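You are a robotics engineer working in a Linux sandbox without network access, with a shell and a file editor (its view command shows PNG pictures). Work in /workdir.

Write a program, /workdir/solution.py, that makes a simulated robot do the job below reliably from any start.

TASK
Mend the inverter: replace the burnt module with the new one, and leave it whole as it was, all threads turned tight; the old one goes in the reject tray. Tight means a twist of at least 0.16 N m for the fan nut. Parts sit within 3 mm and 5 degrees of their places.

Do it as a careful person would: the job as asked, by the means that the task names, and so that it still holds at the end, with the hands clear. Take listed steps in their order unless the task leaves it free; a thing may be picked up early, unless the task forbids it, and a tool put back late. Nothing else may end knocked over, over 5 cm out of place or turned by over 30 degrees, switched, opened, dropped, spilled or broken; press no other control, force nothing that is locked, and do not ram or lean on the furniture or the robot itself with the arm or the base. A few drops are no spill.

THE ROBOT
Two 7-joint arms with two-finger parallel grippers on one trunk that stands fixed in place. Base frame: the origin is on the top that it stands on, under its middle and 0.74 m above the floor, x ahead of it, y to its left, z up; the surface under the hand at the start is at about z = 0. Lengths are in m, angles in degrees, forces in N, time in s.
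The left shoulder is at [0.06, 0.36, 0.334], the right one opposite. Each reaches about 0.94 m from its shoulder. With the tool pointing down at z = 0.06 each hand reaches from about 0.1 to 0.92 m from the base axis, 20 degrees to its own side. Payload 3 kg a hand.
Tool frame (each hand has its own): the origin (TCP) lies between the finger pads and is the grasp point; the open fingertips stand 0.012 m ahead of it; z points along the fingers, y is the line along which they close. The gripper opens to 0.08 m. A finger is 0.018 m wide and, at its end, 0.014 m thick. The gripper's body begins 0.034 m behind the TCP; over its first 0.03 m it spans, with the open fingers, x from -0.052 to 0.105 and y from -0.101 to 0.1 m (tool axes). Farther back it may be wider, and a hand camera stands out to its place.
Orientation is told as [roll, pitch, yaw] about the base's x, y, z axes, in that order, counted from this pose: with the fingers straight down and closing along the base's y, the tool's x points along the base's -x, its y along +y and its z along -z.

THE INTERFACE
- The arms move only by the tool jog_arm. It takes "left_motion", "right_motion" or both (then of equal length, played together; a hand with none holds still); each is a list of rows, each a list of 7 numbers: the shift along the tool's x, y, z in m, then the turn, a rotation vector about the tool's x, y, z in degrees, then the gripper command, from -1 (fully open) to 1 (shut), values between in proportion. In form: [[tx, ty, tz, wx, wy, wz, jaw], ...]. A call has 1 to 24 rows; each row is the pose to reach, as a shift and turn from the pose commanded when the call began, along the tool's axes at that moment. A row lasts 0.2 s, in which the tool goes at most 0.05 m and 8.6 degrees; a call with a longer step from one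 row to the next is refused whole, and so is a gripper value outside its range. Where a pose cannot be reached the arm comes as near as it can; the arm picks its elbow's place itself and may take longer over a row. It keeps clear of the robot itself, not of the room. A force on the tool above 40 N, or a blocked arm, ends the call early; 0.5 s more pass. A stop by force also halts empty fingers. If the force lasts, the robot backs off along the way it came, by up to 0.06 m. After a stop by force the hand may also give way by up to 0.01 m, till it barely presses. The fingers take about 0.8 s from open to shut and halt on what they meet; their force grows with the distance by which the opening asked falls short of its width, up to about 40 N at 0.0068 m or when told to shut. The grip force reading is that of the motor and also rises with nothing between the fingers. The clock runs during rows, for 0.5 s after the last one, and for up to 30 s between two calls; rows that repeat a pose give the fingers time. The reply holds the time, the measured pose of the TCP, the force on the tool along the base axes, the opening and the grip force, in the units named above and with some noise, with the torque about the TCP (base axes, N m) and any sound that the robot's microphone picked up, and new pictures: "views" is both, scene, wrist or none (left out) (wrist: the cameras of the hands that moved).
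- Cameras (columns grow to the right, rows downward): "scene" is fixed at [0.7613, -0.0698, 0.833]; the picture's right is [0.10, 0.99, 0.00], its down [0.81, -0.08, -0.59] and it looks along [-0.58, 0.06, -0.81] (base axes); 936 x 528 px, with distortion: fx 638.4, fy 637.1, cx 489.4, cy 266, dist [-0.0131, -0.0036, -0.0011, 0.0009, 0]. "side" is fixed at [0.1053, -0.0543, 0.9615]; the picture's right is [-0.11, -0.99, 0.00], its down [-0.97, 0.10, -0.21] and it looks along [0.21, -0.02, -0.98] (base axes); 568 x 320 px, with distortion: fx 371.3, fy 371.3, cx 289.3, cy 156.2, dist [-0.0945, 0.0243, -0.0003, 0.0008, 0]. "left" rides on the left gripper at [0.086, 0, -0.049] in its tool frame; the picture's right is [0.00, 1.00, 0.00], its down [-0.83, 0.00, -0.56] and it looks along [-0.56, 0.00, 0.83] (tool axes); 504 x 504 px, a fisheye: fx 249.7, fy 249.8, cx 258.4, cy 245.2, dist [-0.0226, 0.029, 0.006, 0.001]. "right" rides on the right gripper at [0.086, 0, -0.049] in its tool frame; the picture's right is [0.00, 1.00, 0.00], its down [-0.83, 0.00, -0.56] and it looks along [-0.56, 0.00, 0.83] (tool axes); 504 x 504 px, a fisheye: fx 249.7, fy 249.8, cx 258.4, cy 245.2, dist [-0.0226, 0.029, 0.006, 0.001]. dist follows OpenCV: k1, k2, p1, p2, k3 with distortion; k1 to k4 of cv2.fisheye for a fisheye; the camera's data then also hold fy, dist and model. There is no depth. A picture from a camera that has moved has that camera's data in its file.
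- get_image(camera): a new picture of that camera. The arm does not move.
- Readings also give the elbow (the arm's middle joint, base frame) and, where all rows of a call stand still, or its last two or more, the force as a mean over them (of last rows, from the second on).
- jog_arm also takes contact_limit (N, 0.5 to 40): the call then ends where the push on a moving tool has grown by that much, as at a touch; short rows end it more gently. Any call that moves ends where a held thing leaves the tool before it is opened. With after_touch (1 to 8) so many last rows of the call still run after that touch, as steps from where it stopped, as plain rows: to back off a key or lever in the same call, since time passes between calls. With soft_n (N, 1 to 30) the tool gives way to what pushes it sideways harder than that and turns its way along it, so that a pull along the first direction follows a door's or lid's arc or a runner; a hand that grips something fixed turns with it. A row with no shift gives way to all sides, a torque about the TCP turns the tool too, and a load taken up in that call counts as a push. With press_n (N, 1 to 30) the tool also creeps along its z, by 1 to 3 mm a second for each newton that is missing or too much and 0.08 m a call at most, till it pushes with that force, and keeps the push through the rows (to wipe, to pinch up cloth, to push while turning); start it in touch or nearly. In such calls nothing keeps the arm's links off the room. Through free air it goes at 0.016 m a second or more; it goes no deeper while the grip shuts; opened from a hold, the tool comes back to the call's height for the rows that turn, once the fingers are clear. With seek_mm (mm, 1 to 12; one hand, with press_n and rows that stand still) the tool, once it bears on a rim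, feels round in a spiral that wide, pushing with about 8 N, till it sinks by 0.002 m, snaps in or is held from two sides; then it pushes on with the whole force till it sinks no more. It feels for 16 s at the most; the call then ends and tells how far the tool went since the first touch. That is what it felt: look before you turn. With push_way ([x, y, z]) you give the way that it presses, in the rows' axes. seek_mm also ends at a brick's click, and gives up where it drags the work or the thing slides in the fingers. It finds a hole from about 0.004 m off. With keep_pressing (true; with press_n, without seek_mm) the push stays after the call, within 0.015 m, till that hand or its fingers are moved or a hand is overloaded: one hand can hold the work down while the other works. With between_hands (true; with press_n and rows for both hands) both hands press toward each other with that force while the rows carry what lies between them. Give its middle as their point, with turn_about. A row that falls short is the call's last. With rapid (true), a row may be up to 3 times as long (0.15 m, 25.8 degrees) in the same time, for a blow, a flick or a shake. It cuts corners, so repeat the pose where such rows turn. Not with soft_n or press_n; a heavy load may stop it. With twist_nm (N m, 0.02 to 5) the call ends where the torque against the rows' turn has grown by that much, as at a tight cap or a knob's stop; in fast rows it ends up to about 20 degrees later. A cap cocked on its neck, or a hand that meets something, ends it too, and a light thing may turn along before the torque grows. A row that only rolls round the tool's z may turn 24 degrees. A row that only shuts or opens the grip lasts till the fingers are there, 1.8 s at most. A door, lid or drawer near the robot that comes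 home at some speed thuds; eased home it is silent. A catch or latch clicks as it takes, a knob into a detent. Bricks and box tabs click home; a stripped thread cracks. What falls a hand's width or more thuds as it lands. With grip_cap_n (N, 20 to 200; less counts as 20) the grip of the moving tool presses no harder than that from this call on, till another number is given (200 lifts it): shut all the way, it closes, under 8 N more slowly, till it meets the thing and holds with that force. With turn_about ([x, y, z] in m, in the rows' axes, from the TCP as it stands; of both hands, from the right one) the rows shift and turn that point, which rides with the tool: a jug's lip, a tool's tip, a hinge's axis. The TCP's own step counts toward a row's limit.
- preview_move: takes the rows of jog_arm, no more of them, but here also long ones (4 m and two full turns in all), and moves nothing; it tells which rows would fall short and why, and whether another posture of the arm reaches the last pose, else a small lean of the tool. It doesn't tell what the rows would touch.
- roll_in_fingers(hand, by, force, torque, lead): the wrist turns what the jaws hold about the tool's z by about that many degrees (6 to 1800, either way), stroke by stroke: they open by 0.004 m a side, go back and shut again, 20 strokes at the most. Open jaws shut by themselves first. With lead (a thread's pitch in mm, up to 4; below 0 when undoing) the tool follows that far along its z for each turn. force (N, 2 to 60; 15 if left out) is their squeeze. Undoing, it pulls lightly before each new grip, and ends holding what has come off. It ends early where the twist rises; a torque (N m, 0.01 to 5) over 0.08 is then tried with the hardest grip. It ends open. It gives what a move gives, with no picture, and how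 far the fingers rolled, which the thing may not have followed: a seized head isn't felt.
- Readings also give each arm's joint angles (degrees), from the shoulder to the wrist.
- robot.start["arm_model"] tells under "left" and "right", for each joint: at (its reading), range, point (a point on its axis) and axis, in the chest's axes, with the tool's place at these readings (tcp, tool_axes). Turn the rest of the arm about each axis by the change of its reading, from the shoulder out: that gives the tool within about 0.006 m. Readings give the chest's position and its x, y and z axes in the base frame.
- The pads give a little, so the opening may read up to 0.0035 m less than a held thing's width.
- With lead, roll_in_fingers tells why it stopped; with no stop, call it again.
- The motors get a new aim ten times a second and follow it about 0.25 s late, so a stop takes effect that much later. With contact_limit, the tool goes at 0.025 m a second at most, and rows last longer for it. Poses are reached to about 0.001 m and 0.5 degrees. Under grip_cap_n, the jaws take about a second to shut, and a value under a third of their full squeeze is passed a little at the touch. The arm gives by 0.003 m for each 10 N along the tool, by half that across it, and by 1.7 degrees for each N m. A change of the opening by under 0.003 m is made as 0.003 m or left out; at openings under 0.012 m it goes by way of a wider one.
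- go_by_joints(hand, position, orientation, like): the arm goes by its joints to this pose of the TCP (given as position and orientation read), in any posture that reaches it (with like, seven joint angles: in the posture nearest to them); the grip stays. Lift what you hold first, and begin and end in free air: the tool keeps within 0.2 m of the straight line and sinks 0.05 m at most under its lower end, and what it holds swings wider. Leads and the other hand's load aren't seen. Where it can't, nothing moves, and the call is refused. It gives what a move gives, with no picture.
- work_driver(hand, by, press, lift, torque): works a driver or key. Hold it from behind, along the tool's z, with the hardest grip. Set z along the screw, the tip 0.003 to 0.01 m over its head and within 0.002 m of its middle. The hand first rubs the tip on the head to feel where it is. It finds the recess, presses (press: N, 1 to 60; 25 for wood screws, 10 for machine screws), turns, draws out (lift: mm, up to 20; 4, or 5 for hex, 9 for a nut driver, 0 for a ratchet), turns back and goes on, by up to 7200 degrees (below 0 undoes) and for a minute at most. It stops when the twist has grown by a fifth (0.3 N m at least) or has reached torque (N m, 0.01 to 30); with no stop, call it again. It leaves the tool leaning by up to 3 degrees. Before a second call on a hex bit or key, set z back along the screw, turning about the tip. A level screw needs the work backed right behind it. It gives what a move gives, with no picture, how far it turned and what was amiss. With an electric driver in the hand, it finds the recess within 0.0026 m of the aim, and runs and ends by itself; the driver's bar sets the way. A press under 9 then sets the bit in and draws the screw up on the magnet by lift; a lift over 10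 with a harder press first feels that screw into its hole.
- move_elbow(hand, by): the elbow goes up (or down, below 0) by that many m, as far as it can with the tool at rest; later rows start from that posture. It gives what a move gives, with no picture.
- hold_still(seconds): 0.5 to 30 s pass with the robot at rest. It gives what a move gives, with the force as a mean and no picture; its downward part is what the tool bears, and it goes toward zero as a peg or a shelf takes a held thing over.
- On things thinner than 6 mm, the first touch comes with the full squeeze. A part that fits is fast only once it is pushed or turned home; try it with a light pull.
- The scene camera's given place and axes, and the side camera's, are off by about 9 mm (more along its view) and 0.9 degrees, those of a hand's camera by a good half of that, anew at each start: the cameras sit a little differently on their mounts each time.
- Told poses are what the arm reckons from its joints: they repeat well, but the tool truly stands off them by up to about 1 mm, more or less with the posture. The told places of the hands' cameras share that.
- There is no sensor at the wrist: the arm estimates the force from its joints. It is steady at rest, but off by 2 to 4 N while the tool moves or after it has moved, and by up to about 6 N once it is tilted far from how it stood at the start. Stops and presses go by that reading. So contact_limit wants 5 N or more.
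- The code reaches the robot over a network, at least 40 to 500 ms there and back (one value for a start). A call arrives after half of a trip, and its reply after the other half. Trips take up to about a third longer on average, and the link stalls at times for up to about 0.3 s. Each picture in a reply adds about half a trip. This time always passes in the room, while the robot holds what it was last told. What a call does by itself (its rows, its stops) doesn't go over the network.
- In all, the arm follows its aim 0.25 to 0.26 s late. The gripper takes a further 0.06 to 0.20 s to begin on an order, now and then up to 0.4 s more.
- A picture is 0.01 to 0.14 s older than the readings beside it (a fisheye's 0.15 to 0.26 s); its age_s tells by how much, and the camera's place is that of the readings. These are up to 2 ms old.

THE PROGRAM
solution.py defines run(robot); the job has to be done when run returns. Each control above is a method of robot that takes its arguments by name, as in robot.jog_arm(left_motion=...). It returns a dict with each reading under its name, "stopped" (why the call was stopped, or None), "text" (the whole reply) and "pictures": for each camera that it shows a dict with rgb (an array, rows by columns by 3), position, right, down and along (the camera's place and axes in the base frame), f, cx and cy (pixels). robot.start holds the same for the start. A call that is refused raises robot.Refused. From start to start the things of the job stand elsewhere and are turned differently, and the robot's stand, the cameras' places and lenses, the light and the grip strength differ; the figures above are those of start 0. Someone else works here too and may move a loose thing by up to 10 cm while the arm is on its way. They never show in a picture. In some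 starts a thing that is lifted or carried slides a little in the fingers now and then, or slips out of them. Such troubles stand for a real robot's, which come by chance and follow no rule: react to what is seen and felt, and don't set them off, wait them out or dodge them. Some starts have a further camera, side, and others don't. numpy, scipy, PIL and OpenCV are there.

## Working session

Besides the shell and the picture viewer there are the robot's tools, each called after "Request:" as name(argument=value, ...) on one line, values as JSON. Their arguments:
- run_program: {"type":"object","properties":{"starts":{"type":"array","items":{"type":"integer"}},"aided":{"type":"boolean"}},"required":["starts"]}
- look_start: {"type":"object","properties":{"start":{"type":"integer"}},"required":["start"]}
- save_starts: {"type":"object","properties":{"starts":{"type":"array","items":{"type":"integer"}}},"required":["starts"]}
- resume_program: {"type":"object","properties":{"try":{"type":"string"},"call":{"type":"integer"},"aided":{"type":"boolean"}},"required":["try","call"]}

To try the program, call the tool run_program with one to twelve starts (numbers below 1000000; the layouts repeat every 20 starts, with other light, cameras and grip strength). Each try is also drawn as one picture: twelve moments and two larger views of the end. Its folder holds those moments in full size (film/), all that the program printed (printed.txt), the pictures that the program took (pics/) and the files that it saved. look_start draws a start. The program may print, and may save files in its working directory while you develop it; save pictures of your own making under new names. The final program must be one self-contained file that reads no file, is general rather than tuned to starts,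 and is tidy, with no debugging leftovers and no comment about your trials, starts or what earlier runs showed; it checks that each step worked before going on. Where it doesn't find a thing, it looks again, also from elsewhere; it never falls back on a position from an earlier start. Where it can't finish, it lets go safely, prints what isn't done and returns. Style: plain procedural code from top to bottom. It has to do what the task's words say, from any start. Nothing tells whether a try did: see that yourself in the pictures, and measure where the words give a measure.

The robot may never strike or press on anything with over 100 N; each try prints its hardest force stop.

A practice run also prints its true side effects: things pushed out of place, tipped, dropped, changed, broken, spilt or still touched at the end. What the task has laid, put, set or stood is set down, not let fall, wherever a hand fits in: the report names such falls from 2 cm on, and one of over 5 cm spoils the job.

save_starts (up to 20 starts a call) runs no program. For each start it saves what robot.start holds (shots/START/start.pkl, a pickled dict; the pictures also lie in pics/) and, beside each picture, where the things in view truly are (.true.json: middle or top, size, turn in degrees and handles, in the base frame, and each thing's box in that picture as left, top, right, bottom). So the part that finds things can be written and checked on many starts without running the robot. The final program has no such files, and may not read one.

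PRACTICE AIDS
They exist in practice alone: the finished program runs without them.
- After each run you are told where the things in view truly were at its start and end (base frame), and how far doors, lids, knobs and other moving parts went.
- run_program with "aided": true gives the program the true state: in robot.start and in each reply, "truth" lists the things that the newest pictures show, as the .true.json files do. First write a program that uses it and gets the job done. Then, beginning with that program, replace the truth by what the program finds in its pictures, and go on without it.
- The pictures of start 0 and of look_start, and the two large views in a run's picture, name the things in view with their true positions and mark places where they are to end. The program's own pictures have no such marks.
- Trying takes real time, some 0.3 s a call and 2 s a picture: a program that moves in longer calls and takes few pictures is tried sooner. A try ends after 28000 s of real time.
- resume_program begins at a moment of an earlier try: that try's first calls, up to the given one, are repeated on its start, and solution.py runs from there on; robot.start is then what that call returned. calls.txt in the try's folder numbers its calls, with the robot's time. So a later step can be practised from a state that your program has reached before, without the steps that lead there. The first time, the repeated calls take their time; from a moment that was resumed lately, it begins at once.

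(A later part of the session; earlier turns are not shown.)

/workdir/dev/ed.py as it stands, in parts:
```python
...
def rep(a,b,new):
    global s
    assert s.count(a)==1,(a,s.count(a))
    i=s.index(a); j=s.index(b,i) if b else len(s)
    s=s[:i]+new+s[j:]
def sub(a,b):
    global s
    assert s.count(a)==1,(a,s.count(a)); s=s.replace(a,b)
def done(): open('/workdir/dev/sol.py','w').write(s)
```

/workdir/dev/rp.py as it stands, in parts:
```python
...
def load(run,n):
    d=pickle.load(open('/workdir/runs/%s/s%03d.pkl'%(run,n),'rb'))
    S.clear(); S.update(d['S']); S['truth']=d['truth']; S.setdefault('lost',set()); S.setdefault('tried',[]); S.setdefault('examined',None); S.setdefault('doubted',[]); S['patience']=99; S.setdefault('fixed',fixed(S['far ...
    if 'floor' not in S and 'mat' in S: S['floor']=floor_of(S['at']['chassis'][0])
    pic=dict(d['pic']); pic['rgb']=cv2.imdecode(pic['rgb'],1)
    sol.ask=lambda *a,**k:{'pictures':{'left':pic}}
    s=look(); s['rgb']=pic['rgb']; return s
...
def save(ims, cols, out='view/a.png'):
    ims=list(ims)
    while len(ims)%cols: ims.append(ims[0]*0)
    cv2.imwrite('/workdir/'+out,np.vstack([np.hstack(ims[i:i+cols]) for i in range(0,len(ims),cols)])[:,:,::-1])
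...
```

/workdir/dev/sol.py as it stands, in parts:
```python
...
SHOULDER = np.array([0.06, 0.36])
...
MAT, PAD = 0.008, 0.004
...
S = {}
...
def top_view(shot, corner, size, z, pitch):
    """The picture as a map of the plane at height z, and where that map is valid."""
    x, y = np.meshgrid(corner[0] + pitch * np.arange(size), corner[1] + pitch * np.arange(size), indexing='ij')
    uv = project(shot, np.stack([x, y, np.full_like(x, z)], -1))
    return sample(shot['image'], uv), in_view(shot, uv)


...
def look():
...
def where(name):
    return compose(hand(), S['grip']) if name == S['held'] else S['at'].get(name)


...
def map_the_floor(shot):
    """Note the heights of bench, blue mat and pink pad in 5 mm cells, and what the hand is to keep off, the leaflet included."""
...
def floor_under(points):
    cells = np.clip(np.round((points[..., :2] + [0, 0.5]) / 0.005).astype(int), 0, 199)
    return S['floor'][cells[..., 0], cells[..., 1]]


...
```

```bash
cd /workdir; sed -n 860,1291p dev/sol.py
```

```text
        if name in S['fitted']:
            grasp = approach = grasp_on(model, -90 if yaw is None else yaw - yaw_of(where(name)[1]))
        elif choice := choose_grasp(name):
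            grasp, approach = choice
        else:
            raise Trouble(f'there is no room to take the {name}')
        S['opening'] = opening_for(model, grasp)
        travel(goal(0.03))
        if find(name) > 0.012 + 0.003 * tries:
            continue
        S['tried'].append(goal(0))
        glide(goal(0.03))
        if find(name) > 0.005 + 0.003 * tries:
            continue
        settle(goal(0.03))
        glide(goal(0.02), step=0.004)
        left = feel_down(goal(0))
        if left > 0.004:
            raise Trouble(f'the fingers met something beside the {name}')
        if left > 0.0012:
            nudge(-0.0015)
        close_on(name, span(model, grasp))
        S['tried'].clear()
        return grasp
    raise Trouble(f'the {name} does not stay in its place')


def close_on(name, size):
    set_fingers(0, grip_cap_n=34 if name in NUTS else 200)
    if abs(width() - size) > 0.004:
        raise Trouble(f'the fingers did not close on the {name}')


def lift(name, grasp):
    """Draw the gripped thing out slowly, and unless the chassis comes with it, take it up to carrying height."""
    start, clearance = hand(), 0.042 if name == 'heat sink' and where(name)[0][2] > 0.04 else 0.012
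    S['fitted'].discard(name)
    S['held'], S['grip'], S['examined'] = name, inverse(grasp), None
    glide(raised(start, clearance), 20, 0.003)
    if S['reading']['left_force'][2] < -11:
        move(start, 0.002)
        S['held'] = None
        S['fitted'].add(name)
        raise Trouble(f'the {name} is fast on the chassis')
    rise()


def pick_up(name):
    lift(name, reach_for(name))


def let_go():
    if S['held']:
        S['at'][S['held']], S['held'] = where(S['held']), None
    set_fingers(max(S['opening'], width() + 0.014))
    if hand()[0][2] < CARRY - 0.02:
        move(backed_off(hand(), 0.02), 0.01)
    rise()


def set_down(pose):
    """Lower the held thing until it stands at this pose, let go, and see that it is there unless it is to topple."""
    name, goal = S['held'], compose(pose, inverse(S['grip']))
    travel(goal)
    if not move(raised(goal, 0.015), 0.005, contact_limit=8) or feel_down(raised(goal, -0.005)) > 0.012:
        S['blocked'] += placed(MODELS[name]['blocks'], pose)
        raise Trouble(f'something is in the way of the {name}')
    let_go()
    if tilt_of(pose[1]) > ASKEW:
        S['lost'].add(name)
    elif find(name) > 0.03:
        raise Trouble(f'the {name} did not stay where it was put')


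def floor_under(points):
    cells = np.clip(np.round((points[..., :2] + [0, 0.5]) / 0.005).astype(int), 0, 199)
    return S['floor'][cells[..., 0], cells[..., 1]]


def footprint(boxes):
    return np.array([centre + R @ ((half + 0.005) * [i, j, 0]) for centre, R, half in boxes for i, j in product((-1, 0, 1), repeat=2)])


def free_spot(name):
    """Reserve a pose on even ground, if it can be on the mat and near the chassis, where the hand can leave a part and take it again."""
    model = MODELS[name]
    grasp = inverse(S['grip']) if name == S['held'] else grasp_on(model)
    attitude, swing = stance(grasp), np.sign(lean_of(grasp[1] @ DOWN)) * (LEANS[0] - LEANS[1])
    again = compose((NIL, attitude.T), grasp_on(model)) if tilt_of(attitude) < 45 else compose((NIL, turned(grasp[1] @ Y, swing)), grasp)
    hands = [box for way_held in (grasp, again) for box in placed(hand_blocks(opening_for(model, way_held)), way_held)]
    corners = footprint(placed(model['blocks'], (NIL, LEVEL)))
    tips = footprint(placed(finger_blocks(opening_for(model, grasp))[::3], grasp) if model is NUT else placed(model['blocks'], (NIL, LEVEL)))
    reserved = [box for other, spot in S['spots'].items() if other != name for box in placed(MODELS[other]['blocks'], spot)]
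    solid, loose = boxes_except(name), boxes_except(name, 'chassis', *S['fitted']) + reserved + S['blocked']
    upright = [box for box in obstacles(name) + reserved if box[0][2] > 0]
    rows, columns = np.nonzero(S['floor'][::2, ::2])
    points = [np.array([0.01 * i, 0.01 * j - 0.5]) for i in range(8, rows.max()) for j in range(columns.min(), columns.max())]
    spots = [(point, yaw, room) for point in points if 0.32 < np.linalg.norm(point - SHOULDER) < 0.76
             for yaw in range(-135, 181, 45) for room in (1, 0.4)]
    spots.sort(key=lambda spot: np.linalg.norm(spot[0] - where('chassis')[0][:2]) + 0.0005 * abs(spot[1])
               + 0.3 * (floor_under(spot[0]) != MAT) - spot[2])
    if name in S['spots']:
        spots.insert(0, (S['spots'][name][0][:2], yaw_of(S['spots'][name][1]), 0.7))
    height = -lowest(placed(model['blocks'], (NIL, attitude)))
    for point, yaw, room in spots:
        floor = floor_under(point)
        pose = np.r_[point, floor + height], turned(Z, yaw) @ attitude
        if np.any(floor_under(pose[0] + corners @ pose[1].T) != floor) or np.any(floor_under(pose[0] + tips @ pose[1].T) > floor):
            continue
        body = placed(model['blocks'], pose)
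        if (not any(cramped(compose(pose, way_held)) for way_held in (grasp, again))
                and gap(body, loose) > 0.03 * room and gap(body, solid) > 0.018 * room
                and gap([(*compose(pose, box[:2]), box[2]) for box in hands], upright) > 0.008 * room and reachable(compose(pose, grasp))):
            S['spots'][name] = pose
            return pose
    raise Trouble(f'there is no free spot for the {name}')


def lay_aside():
    """Take the held thing to a free spot, see that nothing has come there meanwhile, and set it down."""
    name = S['held']
    rise()
    spot = free_spot(name)
    for _ in range(4):
        shot = look_from(compose(spot, inverse(S['grip'])))
        see_in_hand(shot)
        for other in sorted(set(S['at']) - S['fitted'] - S['lost'] - {name, 'chassis'}):
            if np.linalg.norm(where(other)[0] - spot[0]) < 0.2:
                see(other, shot, 0.016) or see(other, shot, 0.14)
        planned, spot = spot, free_spot(name)
        if apart(planned, spot) < 0.02:
            break
    set_down(spot)


def held_true(name):
    """Whether the part sits in the fingers well enough to be fitted; a nut has to turn about its own axis."""
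    if name in NUTS and (np.hypot(*S['grip'][0][:2]) > 0.0013 or tilt_of(S['grip'][1] @ DOWN) > 1):
        return False
    return apart(S['grip'], inverse(grasp_on(MODELS[name]))) < 0.01


def pick_up_true(name):
    """Pick a part up, laying it aside and taking it anew until it sits upright and square in the fingers."""
    for _ in range(6):
        pick_up(name)
        if held_true(name):
            return
        lay_aside()
    raise Trouble(f'the {name} cannot be taken squarely')


def withdraw():
    """After a mishap: lay aside what is still held, or else open the fingers, go up, and count the part's place as unknown."""
    if S['held'] and width() > 0.01:
        glide(above(hand()), 20)
        lay_aside()
    else:
        S['lost'] |= S['handled'] - S['fitted']
        let_go()


def put_down_here():
    """As the last resort: lower what is held until it bears on something, and let go."""
    S['lost'] |= S['handled'] - S['fitted']
    if S['held']:
        with suppress(Trouble):
            move(raised(hand(), MAT - hand()[0][2]), 0.003, contact_limit=6)
    let_go()


# The steps of the repair

def holds_on(play=0.001):
    """Try the gripped part with a light pull; tell whether it gives by less than play."""
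    height = hand()[0][2]
    nudge(-0.003)
    lifted = hand()[0][2] - height
    nudge(0.003)
    return lifted < play


def turn_nut(degrees):
    nudge(PITCH * degrees / 720, degrees)


def take_new_grip(name, degrees):
    """Open, go back over the last stroke and close again, following the thread."""
    set_fingers(opening_for(NUT, grasp_on(NUT)))
    nudge(PITCH * degrees / 720, -degrees)
    close_on(name, span(NUT, grasp_on(NUT)))


def unscrew(name):
    reach_for(name, middle_yaw(where(name)[0]) - STROKE / 2)
    for stroke in range(12):
        turn_nut(-STROKE)
        if stroke >= 5 and not holds_on():
            return lift(name, grasp_on(NUT))
        take_new_grip(name, -STROKE)
    raise Trouble(f'the {name} does not come off')


def take_off(name):
    """Take a part off the inverter and lay it aside; one that has fallen out of the way or out of reach can wait."""
    if name in S['fitted'] or name in S['lost'] and search(name) and where(name)[0][2] > 0.05 and choose_grasp(name):
        (unscrew if name in NUTS and name in S['fitted'] else pick_up)(name)
        lay_aside()


def tidy_up():
    """Lay aside whatever has come to lie on the chassis or on another part, the uppermost first."""
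    parts = set(SEATS) - S['fitted'] - {'burnt module'}
    for name in sorted(parts & S['lost']):
        find(name)
    for name in sorted(parts, key=lambda name: -where(name)[0][2]):
        if gap(boxes_of(name), boxes_except(name)) < 0.003:
            pick_up(name)
            lay_aside()


def place_in_tray(name):
    """A pose in the tray, level if it can be, that leaves room for the fingers and that the arm can reach."""
    tray, options = levelled(where('reject tray'), MAT + 0.004 + MODULE['rest']), []
    for x, y, yaw, lean in product((0, 0.025, -0.025), (0, 0.01, -0.01), range(-180, 180, 30), (0, 20, -20)):
        pose = compose(tray, (np.array([x, y, 0.0004 * abs(lean)]), turned(Z, yaw) @ turned(X, lean)))
        goal = compose(pose, inverse(S['grip']))
        room = gap(placed(hand_blocks(width() + 0.014), goal) + placed([CASE], pose), obstacles(name))
        if room > 0.001:
            options.append((0.1 * np.hypot(x, y) + 0.001 * abs(lean) + 0.00001 * abs(wrist_turn(goal)) - min(room, 0.006), pose, goal))
    for _, pose, goal in sorted(options, key=lambda option: option[0]):
        if reachable(goal):
            return pose
    raise Trouble('the reject tray is out of reach')


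def in_tray(name):
    return np.all(np.abs(compose(inverse(where('reject tray')), where(name))[0]) < [0.05, 0.04, 0.012])


def reject(name):
    if name in S['lost']:
        find(name)
    if name not in S['fitted'] and in_tray(name):
        return
    pick_up_true(name)
    for _ in range(4):
        pose = place_in_tray(name)
        shot = look_from(compose(pose, inverse(S['grip'])))
        see_in_hand(shot)
        if find('reject tray', shot) < 0.005:
            return set_down(pose)
    raise Trouble('the reject tray does not stay in its place')


def line_up(name, height, offset, yaw):
    """Hold the part this high over its seat, seeing both it and the chassis."""
    def target():
        point, R = seat(name)
        return point + R @ np.r_[offset, height], R if yaw is None else turned(Z, yaw + 90)

    for _ in range(5):
        goal = compose(target(), inverse(S['grip']))
        if apart(raised(hand(), goal[0][2] - hand()[0][2]), goal) > 0.008:
            travel(goal)
        else:
            glide(goal)
            settle(goal)
        shot = look()
        if not see_in_hand(shot) or not held_true(name):
            raise Trouble(f'the {name} has shifted in the fingers')
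        find('chassis', shot)
        if apart(where(name), target()) < 0.0015:
            return settle(compose(target(), inverse(S['grip'])))
    raise Trouble(f'the {name} could not be lined up')


OFFSETS = [0.0012 * np.array(offset) for offset in ((0, 0), (0, 0), (0, 1), (0, -1), (1, 0), (-1, 0))]


def lower_into_seat(name, height):
    for offset in OFFSETS:
        line_up(name, height, offset, None)
        goal, left = raised(hand(), seat(name)[0][2] - where(name)[0][2] - 0.003), 1.0
        while left > 0.0045:
            before, left = left, feel_down(goal)
            if before - left < 0.001:
                break
        if left < 0.0062:
            return
        glide(raised(goal, height + 0.003), 20, 0.003)
    raise Trouble(f'the {name} does not go into its seat')


def press_home():
    """Push the module into its socket, a little harder each time, until it snaps in."""
    for steps in range(1, 11):
        nudge(0.001)
        if 'snap' in S['reading']['text']:
            break
    nudge(0.001 * (1 - steps))
    if not holds_on(0.0016):
        raise Trouble('the new module does not snap in')


def fit_part(name):
    if name in S['fitted']:
        return
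    pick_up_true(name)
    lower_into_seat(name, {'new module': 0.014, 'heat sink': 0.044, 'fan bracket': 0.014}[name])
    if name == 'new module':
        press_home()
    let_go()
    check_seated(name)
    S['fitted'].add(name)


def check_seated(name):
    shot = look()
    find('chassis', shot)
    find(name, shot)
    if np.linalg.norm(where(name)[0] - seat(name)[0]) > 0.0025 or angle_of(where(name)[1] @ seat(name)[1].T) > 4:
        raise Trouble(f'the {name} does not sit right')


def start_nut(name):
    """Set the nut on its stud and turn it until the thread holds it."""
    pick_up_true(name)
    for offset in OFFSETS:
        line_up(name, 0.011, offset, middle_yaw(seat(name)[0]) + STROKE / 2)
        feel_down(raised(hand(), -0.009))
        nudge(0.001)
        turn_nut(STROKE)
        if holds_on():
            S['fitted'].add(name)
            S['strokes'][name] = 1
            return let_go()
        glide(raised(hand(), 0.008), 20)
    raise Trouble(f'the {name} does not catch the thread')


def run_down(name):
    """Screw the nut on until it is close to the bracket."""
    if name not in S['fitted']:
        start_nut(name)
    reach_for(name, middle_yaw(where(name)[0]) + STROKE / 2)
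    for stroke in range(7 - S['strokes'][name]):
        if stroke:
            take_new_grip(name, STROKE)
        turn_nut(STROKE)
        S['strokes'][name] += 1
    if not holds_on(0.0023):
        lift(name, grasp_on(NUT))
        raise Trouble(f'the {name} has come off again')
    let_go()


def stalls(name):
    """Turn the nut on a little; tell whether it stands still while the fingers ride over its corners twice."""
    reach_for(name, -30)
    narrowest, corners, riding = width(), 0, False
    for _ in range(9):
        before = width()
        turn_nut(15)
        if riding and width() < before - 0.0003:
            narrowest, riding = width(), False
        narrowest = min(narrowest, width())
        if not riding and width() > narrowest + 0.0006:
            corners, riding = corners + 1, True
        if corners == 2:
            break
    let_go()
    return corners == 2


def tighten(names):
    """Tighten the nuts in turn, so that the heat sink stays level, until neither turns any further."""
    for _ in range(10):
        if all([stalls(name) for name in names]):
            return
    raise Trouble('the nuts do not come tight')


def inspect(names):
    travel((np.r_[where('chassis')[0][:2], CARRY], turned(Z, -90) @ DOWN))
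    for name in names:
        check_seated(name)
    rise(0.25)


def attempt(step, *arguments):
    """Do a step, withdrawing and beginning it anew after a mishap; tell whether it got done."""
    for _ in range(6):
        try:
            step(*arguments)
            return True
        except Trouble as trouble:
            print('Mishap:', trouble)
            hopeless = isinstance(trouble, Missing)
        for remedy in (withdraw, withdraw, put_down_here):
            try:
                remedy()
                break
            except Trouble as trouble:
                print('Mishap while withdrawing:', trouble)
        if hopeless:
            break
    return False


def carry_out(steps):
    """Do the steps in their order until one fails; give the names of those that are left."""
    for number, (_, *step) in enumerate(steps):
        if not attempt(*step):
            return [text for text, *_ in steps[number:]]
    return []


def run(robot):
    S.update(robot=robot, reading=robot.start, opening=0.08, at={}, lost=set(), held=None, grip=None, handled=set(), tried=[],
             examined=None, doubted=[], patience=30, spots={}, blocked=[], strokes={}, fitted={'burnt module', 'heat sink', 'fan bracket', *NUTS})
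    steps = [('find the parts', survey)]
    steps += [(f'take off the {name}', take_off, name) for name in (*NUTS, 'fan bracket', 'heat sink')]
    steps += [('clear the chassis', tidy_up), ('put the burnt module in the reject tray', reject, 'burnt module')]
    steps += [(f'fit the {name}', fit_part, name) for name in ('new module', 'heat sink', 'fan bracket')]
    steps += [(f'screw on the {name}', run_down, name) for name in NUTS]
    steps += [('tighten the nuts', tighten, NUTS), ('check the inverter', inspect, ('fan bracket', *NUTS))]
    left = carry_out(steps)
    if 0 < len(left) < len(steps):
        print(f'Could not {left[0]}; going through the steps once more.')
        left = carry_out(steps[1:])
    print('Not done: ' + '; '.join(left) if left else 'The inverter is mended.')
```

```bash
cd /workdir/dev; cat > t26.py <<'E'
from rp import *
import rp
def load1(run,n,mount):
    d=pickle.load(open('/workdir/runs/%s/s%03d.pkl'%(run,n),'rb'))
    S.clear(); S.update(d['S']); S['mount']=mount
    pic=dict(d['pic']); pic['rgb']=cv2.imdecode(pic['rgb'],1)
    sol.ask=lambda *a,**k:{'pictures':{'left':pic}}
    s=look(); s['rgb']=pic['rgb']; return s
ims=[]
for k in range(20,32):
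    run='027_start%d'%k
    load(run,6); m=S['mount']; s=load1(run,1,m); map_the_floor(s); v,_=top_view(s,(0,-.5),200,MAT,.005)
    print(run, S['far'], np.unique(S['floor'],return_counts=True), (S['floor']==MAT).sum())
    ims+= [cv2.resize(np.uint8(v[:130,:,:3]),None,fx=1.5,fy=1.5), cv2.resize(np.uint8(np.dstack([S['floor'][:130]*20000]*3)),None,fx=1.5,fy=1.5)]
save(ims,6)
E
cd /workdir && python dev/t26.py
```

```text
027_start20 0.505 (array([0.   , 0.008, 0.012]), array([30776,  8267,   957])) 8267
027_start21 0.56 (array([0.   , 0.008, 0.012]), array([30752,  8269,   979])) 8269
027_start22 0.45999999999999996 (array([0.   , 0.008, 0.012]), array([30679,  8383,   938])) 8383
027_start23 0.51 (array([0.   , 0.008, 0.012]), array([30690,  8317,   993])) 8317
027_start24 0.51 (array([0.   , 0.008, 0.012]), array([30651,  8389,   960])) 8389
027_start25 0.56 (array([0.   , 0.008, 0.012]), array([30607,  8402,   991])) 8402
027_start26 0.45999999999999996 (array([0.   , 0.008, 0.012]), array([30650,  8331,  1019])) 8331
027_start27 0.555 (array([0.   , 0.008, 0.012]), array([30694,  8370,   936])) 8370
027_start28 0.45999999999999996 (array([0.   , 0.008, 0.012]), array([30680,  8363,   957])) 8363
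027_start29 0.51 (array([0.   , 0.008, 0.012]), array([30678,  8342,   980])) 8342
027_start30 0.45999999999999996 (array([0.   , 0.008, 0.012]), array([30734,  8313,   953])) 8313
027_start31 0.51 (array([0.   , 0.008, 0.012]), array([30644,  8413,   943])) 8413
```

View /workdir/view/a.png

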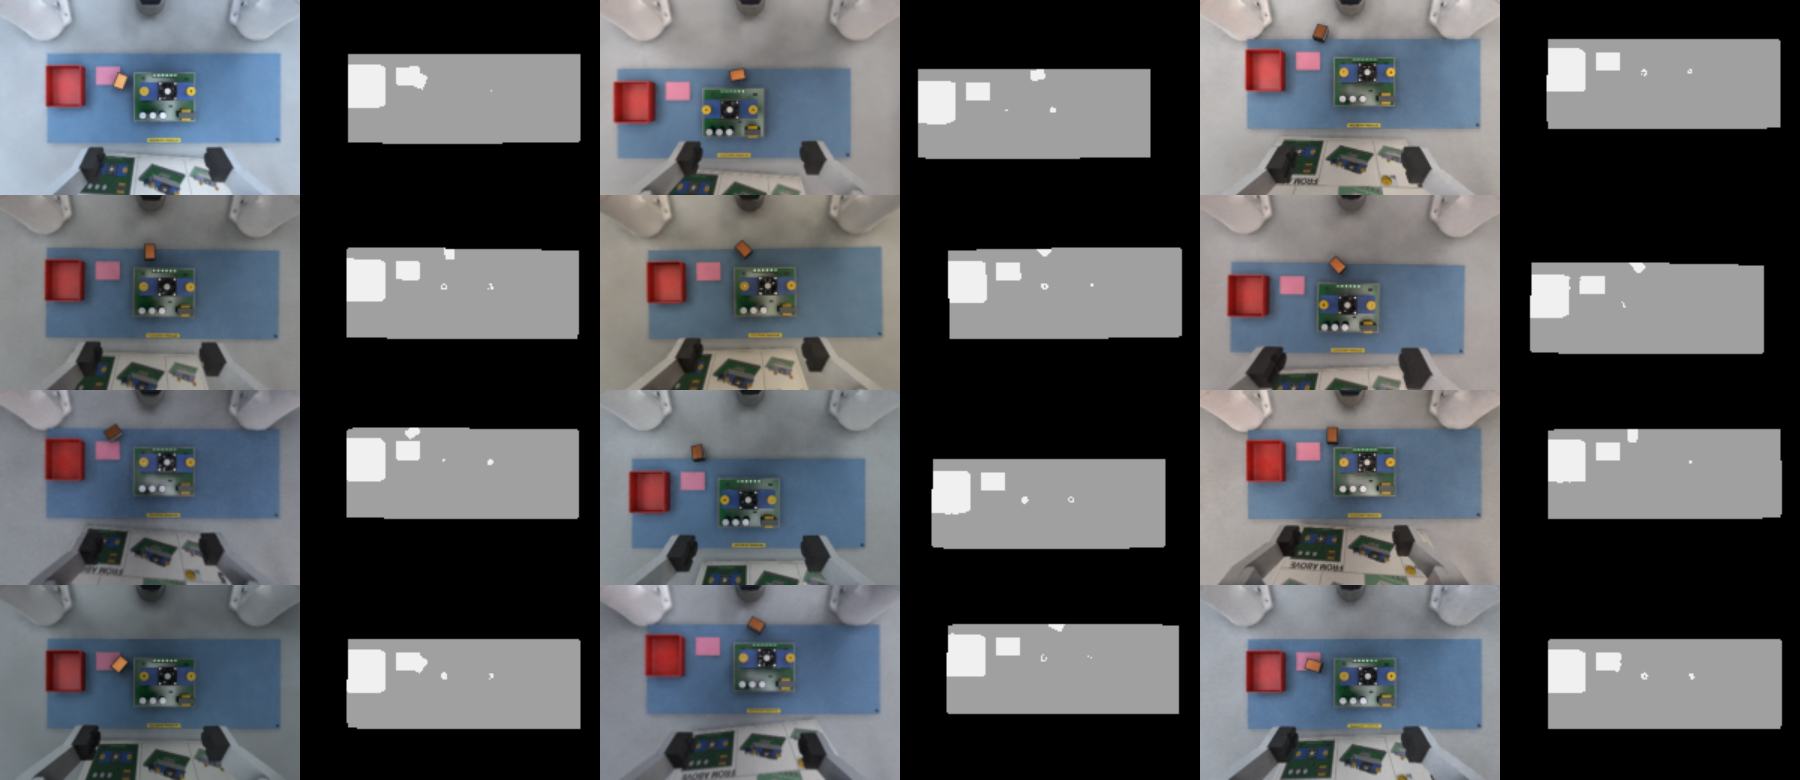

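```bash
cd /workdir; for r in 025 026 027; do for d in runs/${r}_*; do f=$(ls -tr $d | head -1); l=$(ls -t $d | head -1); echo $d $(date -r $d/s001.pkl +%H:%M:%S 2>/dev/null) $(date -r $d/log.txt +%H:%M:%S) $(tail -1 $d/printed.txt | cut -c1-60); done; done; nproc; uptime
```

```text
runs/025_start0 12:51:53 13:23:20 time 1114.6 cpu 75 MB 254
runs/025_start1 12:51:16 13:11:22 time 674.5 cpu 98 MB 393
runs/025_start10 12:51:58 13:24:17 time 1124.0 cpu 53 MB 254
runs/025_start11 12:52:27 13:24:16 time 1130.0 cpu 53 MB 254
runs/025_start12 12:51:17 13:10:28 time 600.5 cpu 94 MB 394
runs/025_start14 12:51:56 13:18:54 time 917.7 cpu 50 MB 254
runs/025_start16 12:51:58 13:21:58 time 1055.9 cpu 52 MB 254
runs/025_start17 12:52:32 13:14:40 time 731.1 cpu 117 MB 404
runs/025_start3 12:51:19 13:20:32 time 987.1 cpu 52 MB 254
runs/025_start4 12:52:32 13:17:24 time 796.8 cpu 159 MB 392
runs/025_start6 12:51:19 13:21:42 time 1035.2 cpu 66 MB 254
runs/025_start9 12:52:32 13:27:10 time 1222.3 cpu 56 MB 254
runs/026_start1 13:33:58 14:26:56 time 1308.3 cpu 250 MB 267
runs/026_start12 13:34:32 15:14:41 time 2000.4 cpu 1545 MB 268
runs/026_start13 13:33:57 15:12:04 time 2487.9 cpu 826 MB 254
runs/026_start15 13:34:27 16:25:18 time 4155.5 cpu 3208 MB 254
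runs/026_start17 13:33:56 15:52:18 time 3176.6 cpu 2255 MB 254
runs/026_start18 13:34:31 17:09:49 time 5105.4 cpu 4939 MB 262
runs/026_start19 13:35:19 14:29:20 time 1500.2 cpu 229 MB 264
runs/026_start2 13:35:18 16:25:04 time 3911.7 cpu 3280 MB 262
runs/026_start4 13:35:08 14:22:34 time 790.0 cpu 548 MB 265
runs/026_start5 13:34:36 14:29:07 time 1125.3 cpu 568 MB 268
runs/026_start7 13:35:02 14:14:56 time 1033.7 cpu 129 MB 254
runs/026_start8 13:33:56 14:11:22 time 1004.3 cpu 73 MB 254
runs/027_start20 18:02:42 18:53:06 time 1103.4 cpu 199 MB 254
runs/027_start21 18:02:41 19:20:24 time 1571.2 cpu 641 MB 264
runs/027_start22 18:03:40 19:22:49 time 1805.7 cpu 839 MB 254
runs/027_start23 18:04:20 18:53:00 time 1121.4 cpu 184 MB 254
runs/027_start24 18:04:16 18:53:16 time 1092.6 cpu 194 MB 254
runs/027_start25 18:02:42 18:49:43 time 1040.0 cpu 191 MB 254
runs/027_start26 18:03:34 23:18:26 time 8796.6 cpu 7676 MB 254
runs/027_start27 18:03:34 20:49:30 time 4067.4 cpu 3482 MB 254
runs/027_start28 18:04:21 18:56:09 time 1231.6 cpu 214 MB 254
runs/027_start29 18:02:34 18:52:52 time 1098.9 cpu 202 MB 254
runs/027_start30 18:04:26 19:01:05 time 1176.1 cpu 321 MB 262
runs/027_start31 18:03:36 18:54:02 time 1080.7 cpu 203 MB 254
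2
 23:43:43 up 16:57,  0 users,  load average: 0.42, 0.81, 0.77
```

```bash
cd /workdir; cat dev/ed.py; cat dev/t10.py; cat dev/lg.sh
```

```text
s=open('/workdir/dev/sol.py').read()
def rep(a,b,new):
    global s
    assert s.count(a)==1,(a,s.count(a))
    i=s.index(a); j=s.index(b,i) if b else len(s)
    s=s[:i]+new+s[j:]
def sub(a,b):
    global s
    assert s.count(a)==1,(a,s.count(a)); s=s.replace(a,b)
def done(): open('/workdir/dev/sol.py','w').write(s)
from rp import *
import json,glob
for st in range(20):
    T={}
    for f in glob.glob(f'/workdir/shots/{st}/pics/*.true.json'):
        j=json.load(open(f)); j=j if isinstance(j,list) else j.get('things',j)
        for t in j:
            if 'centre' in t: T.setdefault(t['name'],t)
    S.clear(); S.update(opening=0.08, mount=np.zeros(6), at={}, held=None, grip=None, spots={}, blocked=[], lost=set(),tried=[], strokes={}, fitted={'burnt module', 'heat sink', 'fan bracket', *NUTS})
    S['reading']=pickle.load(open(f'/workdir/shots/{st}/start.pkl','rb'))
    c=np.r_[T['fan bracket']['centre'][:2],0]; S['at']['chassis']=c,LEVEL
    S['at'].update({p:seat(p) for p in S['fitted']}); S['at']['reject tray']=c+[-.017,-.315,.023],LEVEL
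    t=T['new module']; R=turned(Y,-t['tilt'])@turned(Z,t['yaw']+90); S['at']['new module']=np.array(t['centre']),R
    x,y=np.meshgrid(.005*np.arange(200),.005*np.arange(200)-.5,indexing='ij'); u,v=x-c[0],y-c[1]
    m=(u>-.125)&(u<.171)&(abs(v)<.388)&~((abs(u+.047)<.042)&(abs(v+.175)<.047))
    S['floor']=floor_of(c); S['far']=c[0]+.203; S['fixed']=fixed(S['far']); out=[]; t0=time.time()
    for name in ('heat sink','fan bracket',*NUTS):
        try: p=free_spot(name); out.append('%s %d'%((p[0]-c)[:2].round(2),yaw_of(p[1]).round()))
        except Trouble as e: out.append('NONE')
    for n,p in S['spots'].items(): S['at'][n]=p; S['fitted'].discard(n)
    S['fitted'].discard('burnt module'); S['at'].pop('burnt module')
    res=[]
    for name in ('new module','heat sink','fan bracket',*NUTS):
        ch=choose_grasp(name)
        if not ch: res.append('NOGRASP'); continue
        g,a=ch; goal=compose(where(name),a); M=goal[1]@DOWN
        S['grip']=inverse(g); ok=held_true(name)
        res.append('%s l%.0f w%.0f r%.0f'%('T' if ok else 'regrasp',lean_of(M),wrist_turn(goal),1e3*gap(placed(hand_blocks(opening_for(MODELS[name],g)),goal),obstacles(name))))
        if not ok:
            S['held']=name; S['reading']['left_gripper_width']=.04
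            try: p=free_spot(name); res.append('->%s'%(p[0]-c)[:2].round(2))
            except Trouble: res.append('NOSPOT')
            S['held']=None
    print(st,c[:2],out,res,'%.1fs'%(time.time()-t0),flush=True)
#!/bin/bash
# usage: lg.sh run [from] [to]  -- condensed log
grep -v "jog n1[23] \|  preview \['every\|  shot\|holds_on" /workdir/runs/$1/log.txt | sed -n "${2:-1},${3:-9999}p" | sed "s/\[[-0-9,]*\] *$//; s/'stopped: the push on the tool grew[^']*'/TOUCH/" | cut -c1-${W:-200}
```

```bash
cd /workdir/dev; cat > e1.py <<'E'
from ed import *
rep("    rows, columns = np.nonzero(S['floor'][::2, ::2])", "    if name in S['spots']:", """    rows, columns = np.nonzero(S['floor'][::2, ::2])
    points = 0.01 * np.array(list(product(range(8, rows.max()), range(columns.min(), columns.max())))) - [0, 0.5]
    points = points[np.abs(np.linalg.norm(points - SHOULDER, axis=1) - 0.54) < 0.22]
    costs = np.linalg.norm(points - where('chassis')[0][:2], axis=1) + 0.3 * (floor_under(points) != MAT)
    ranked = sorted((cost + 0.0005 * abs(yaw) - room, k, yaw, room)
                    for k, cost in enumerate(costs.tolist()) for yaw in range(-135, 181, 45) for room in (1, 0.4))
    spots = [(points[k], yaw, room) for _, k, yaw, room in ranked]
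""")
sub("patience=30", "patience=24")
done()
E
python e1.py; cd ..; timeout 100 python dev/t10.py | head -4; cp dev/sol.py dev/sol_028.py; cat dev/sol.py dev/wrap.py > solution.py
```

```text
0 [0.304 0.045] ['[0.06 0.2 ] 0', '[ 0.11 -0.19] 0', '[-0.09 -0.  ] 90', '[-0.09 -0.07] 90'] ['regrasp l15 w1 r4', '->[ 0.03 -0.18]', 'T l-0 w-23 r13', 'T l-0 w11 r4', 'T l-0 w110 r1', 'T l-0 w114 r1'] 6.5s
1 [ 0.354 -0.055] ['[-0.   0.2] 0', '[0.11 0.2 ] 0', '[ 0.07 -0.14] 0', '[-0.09  0.13] 0'] ['regrasp l15 w-60 r7', '->[ 0.04 -0.2 ]', 'T l-0 w-8 r13', 'T l-0 w-16 r4', 'T l-0 w12 r1', 'T l-0 w10 r1'] 7.7s
2 [0.254 0.045] ['[0.1  0.16] 45', '[ 0.11 -0.19] 0', '[ 0.15 -0.  ] 90', '[ 0.04 -0.18] 45'] ['regrasp l0 w-68 r6', '->[ 0.12 -0.34]', 'T l-0 w27 r12', 'T l-0 w15 r4', 'T l-0 w88 r1', 'T l-0 w65 r1'] 7.8s
3 [0.304 0.045] ['[0.06 0.2 ] 0', '[ 0.11 -0.19] 0', '[-0.09  0.03] 90', '[ 0.15 -0.  ] 90'] ['T l-0 w117 r5', 'T l-0 w-23 r13', 'T l-0 w11 r4', 'T l-0 w108 r1', 'T l-0 w84 r1'] 5.5s
Traceback (most recent call last):
  File "/workdir/dev/t10.py", line 34, in <module>
    print(st,c[:2],out,res,'%.1fs'%(time.time()-t0),flush=True)
    ~~~~~^^^^^^^^^^^^^^^^^^^^^^^^^^^^^^^^^^^^^^^^^^^^^^^^^^^^^^
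BrokenPipeError: [Errno 32] Broken pipe
Exception ignored on flushing sys.stdout:
BrokenPipeError: [Errno 32] Broken pipe
```

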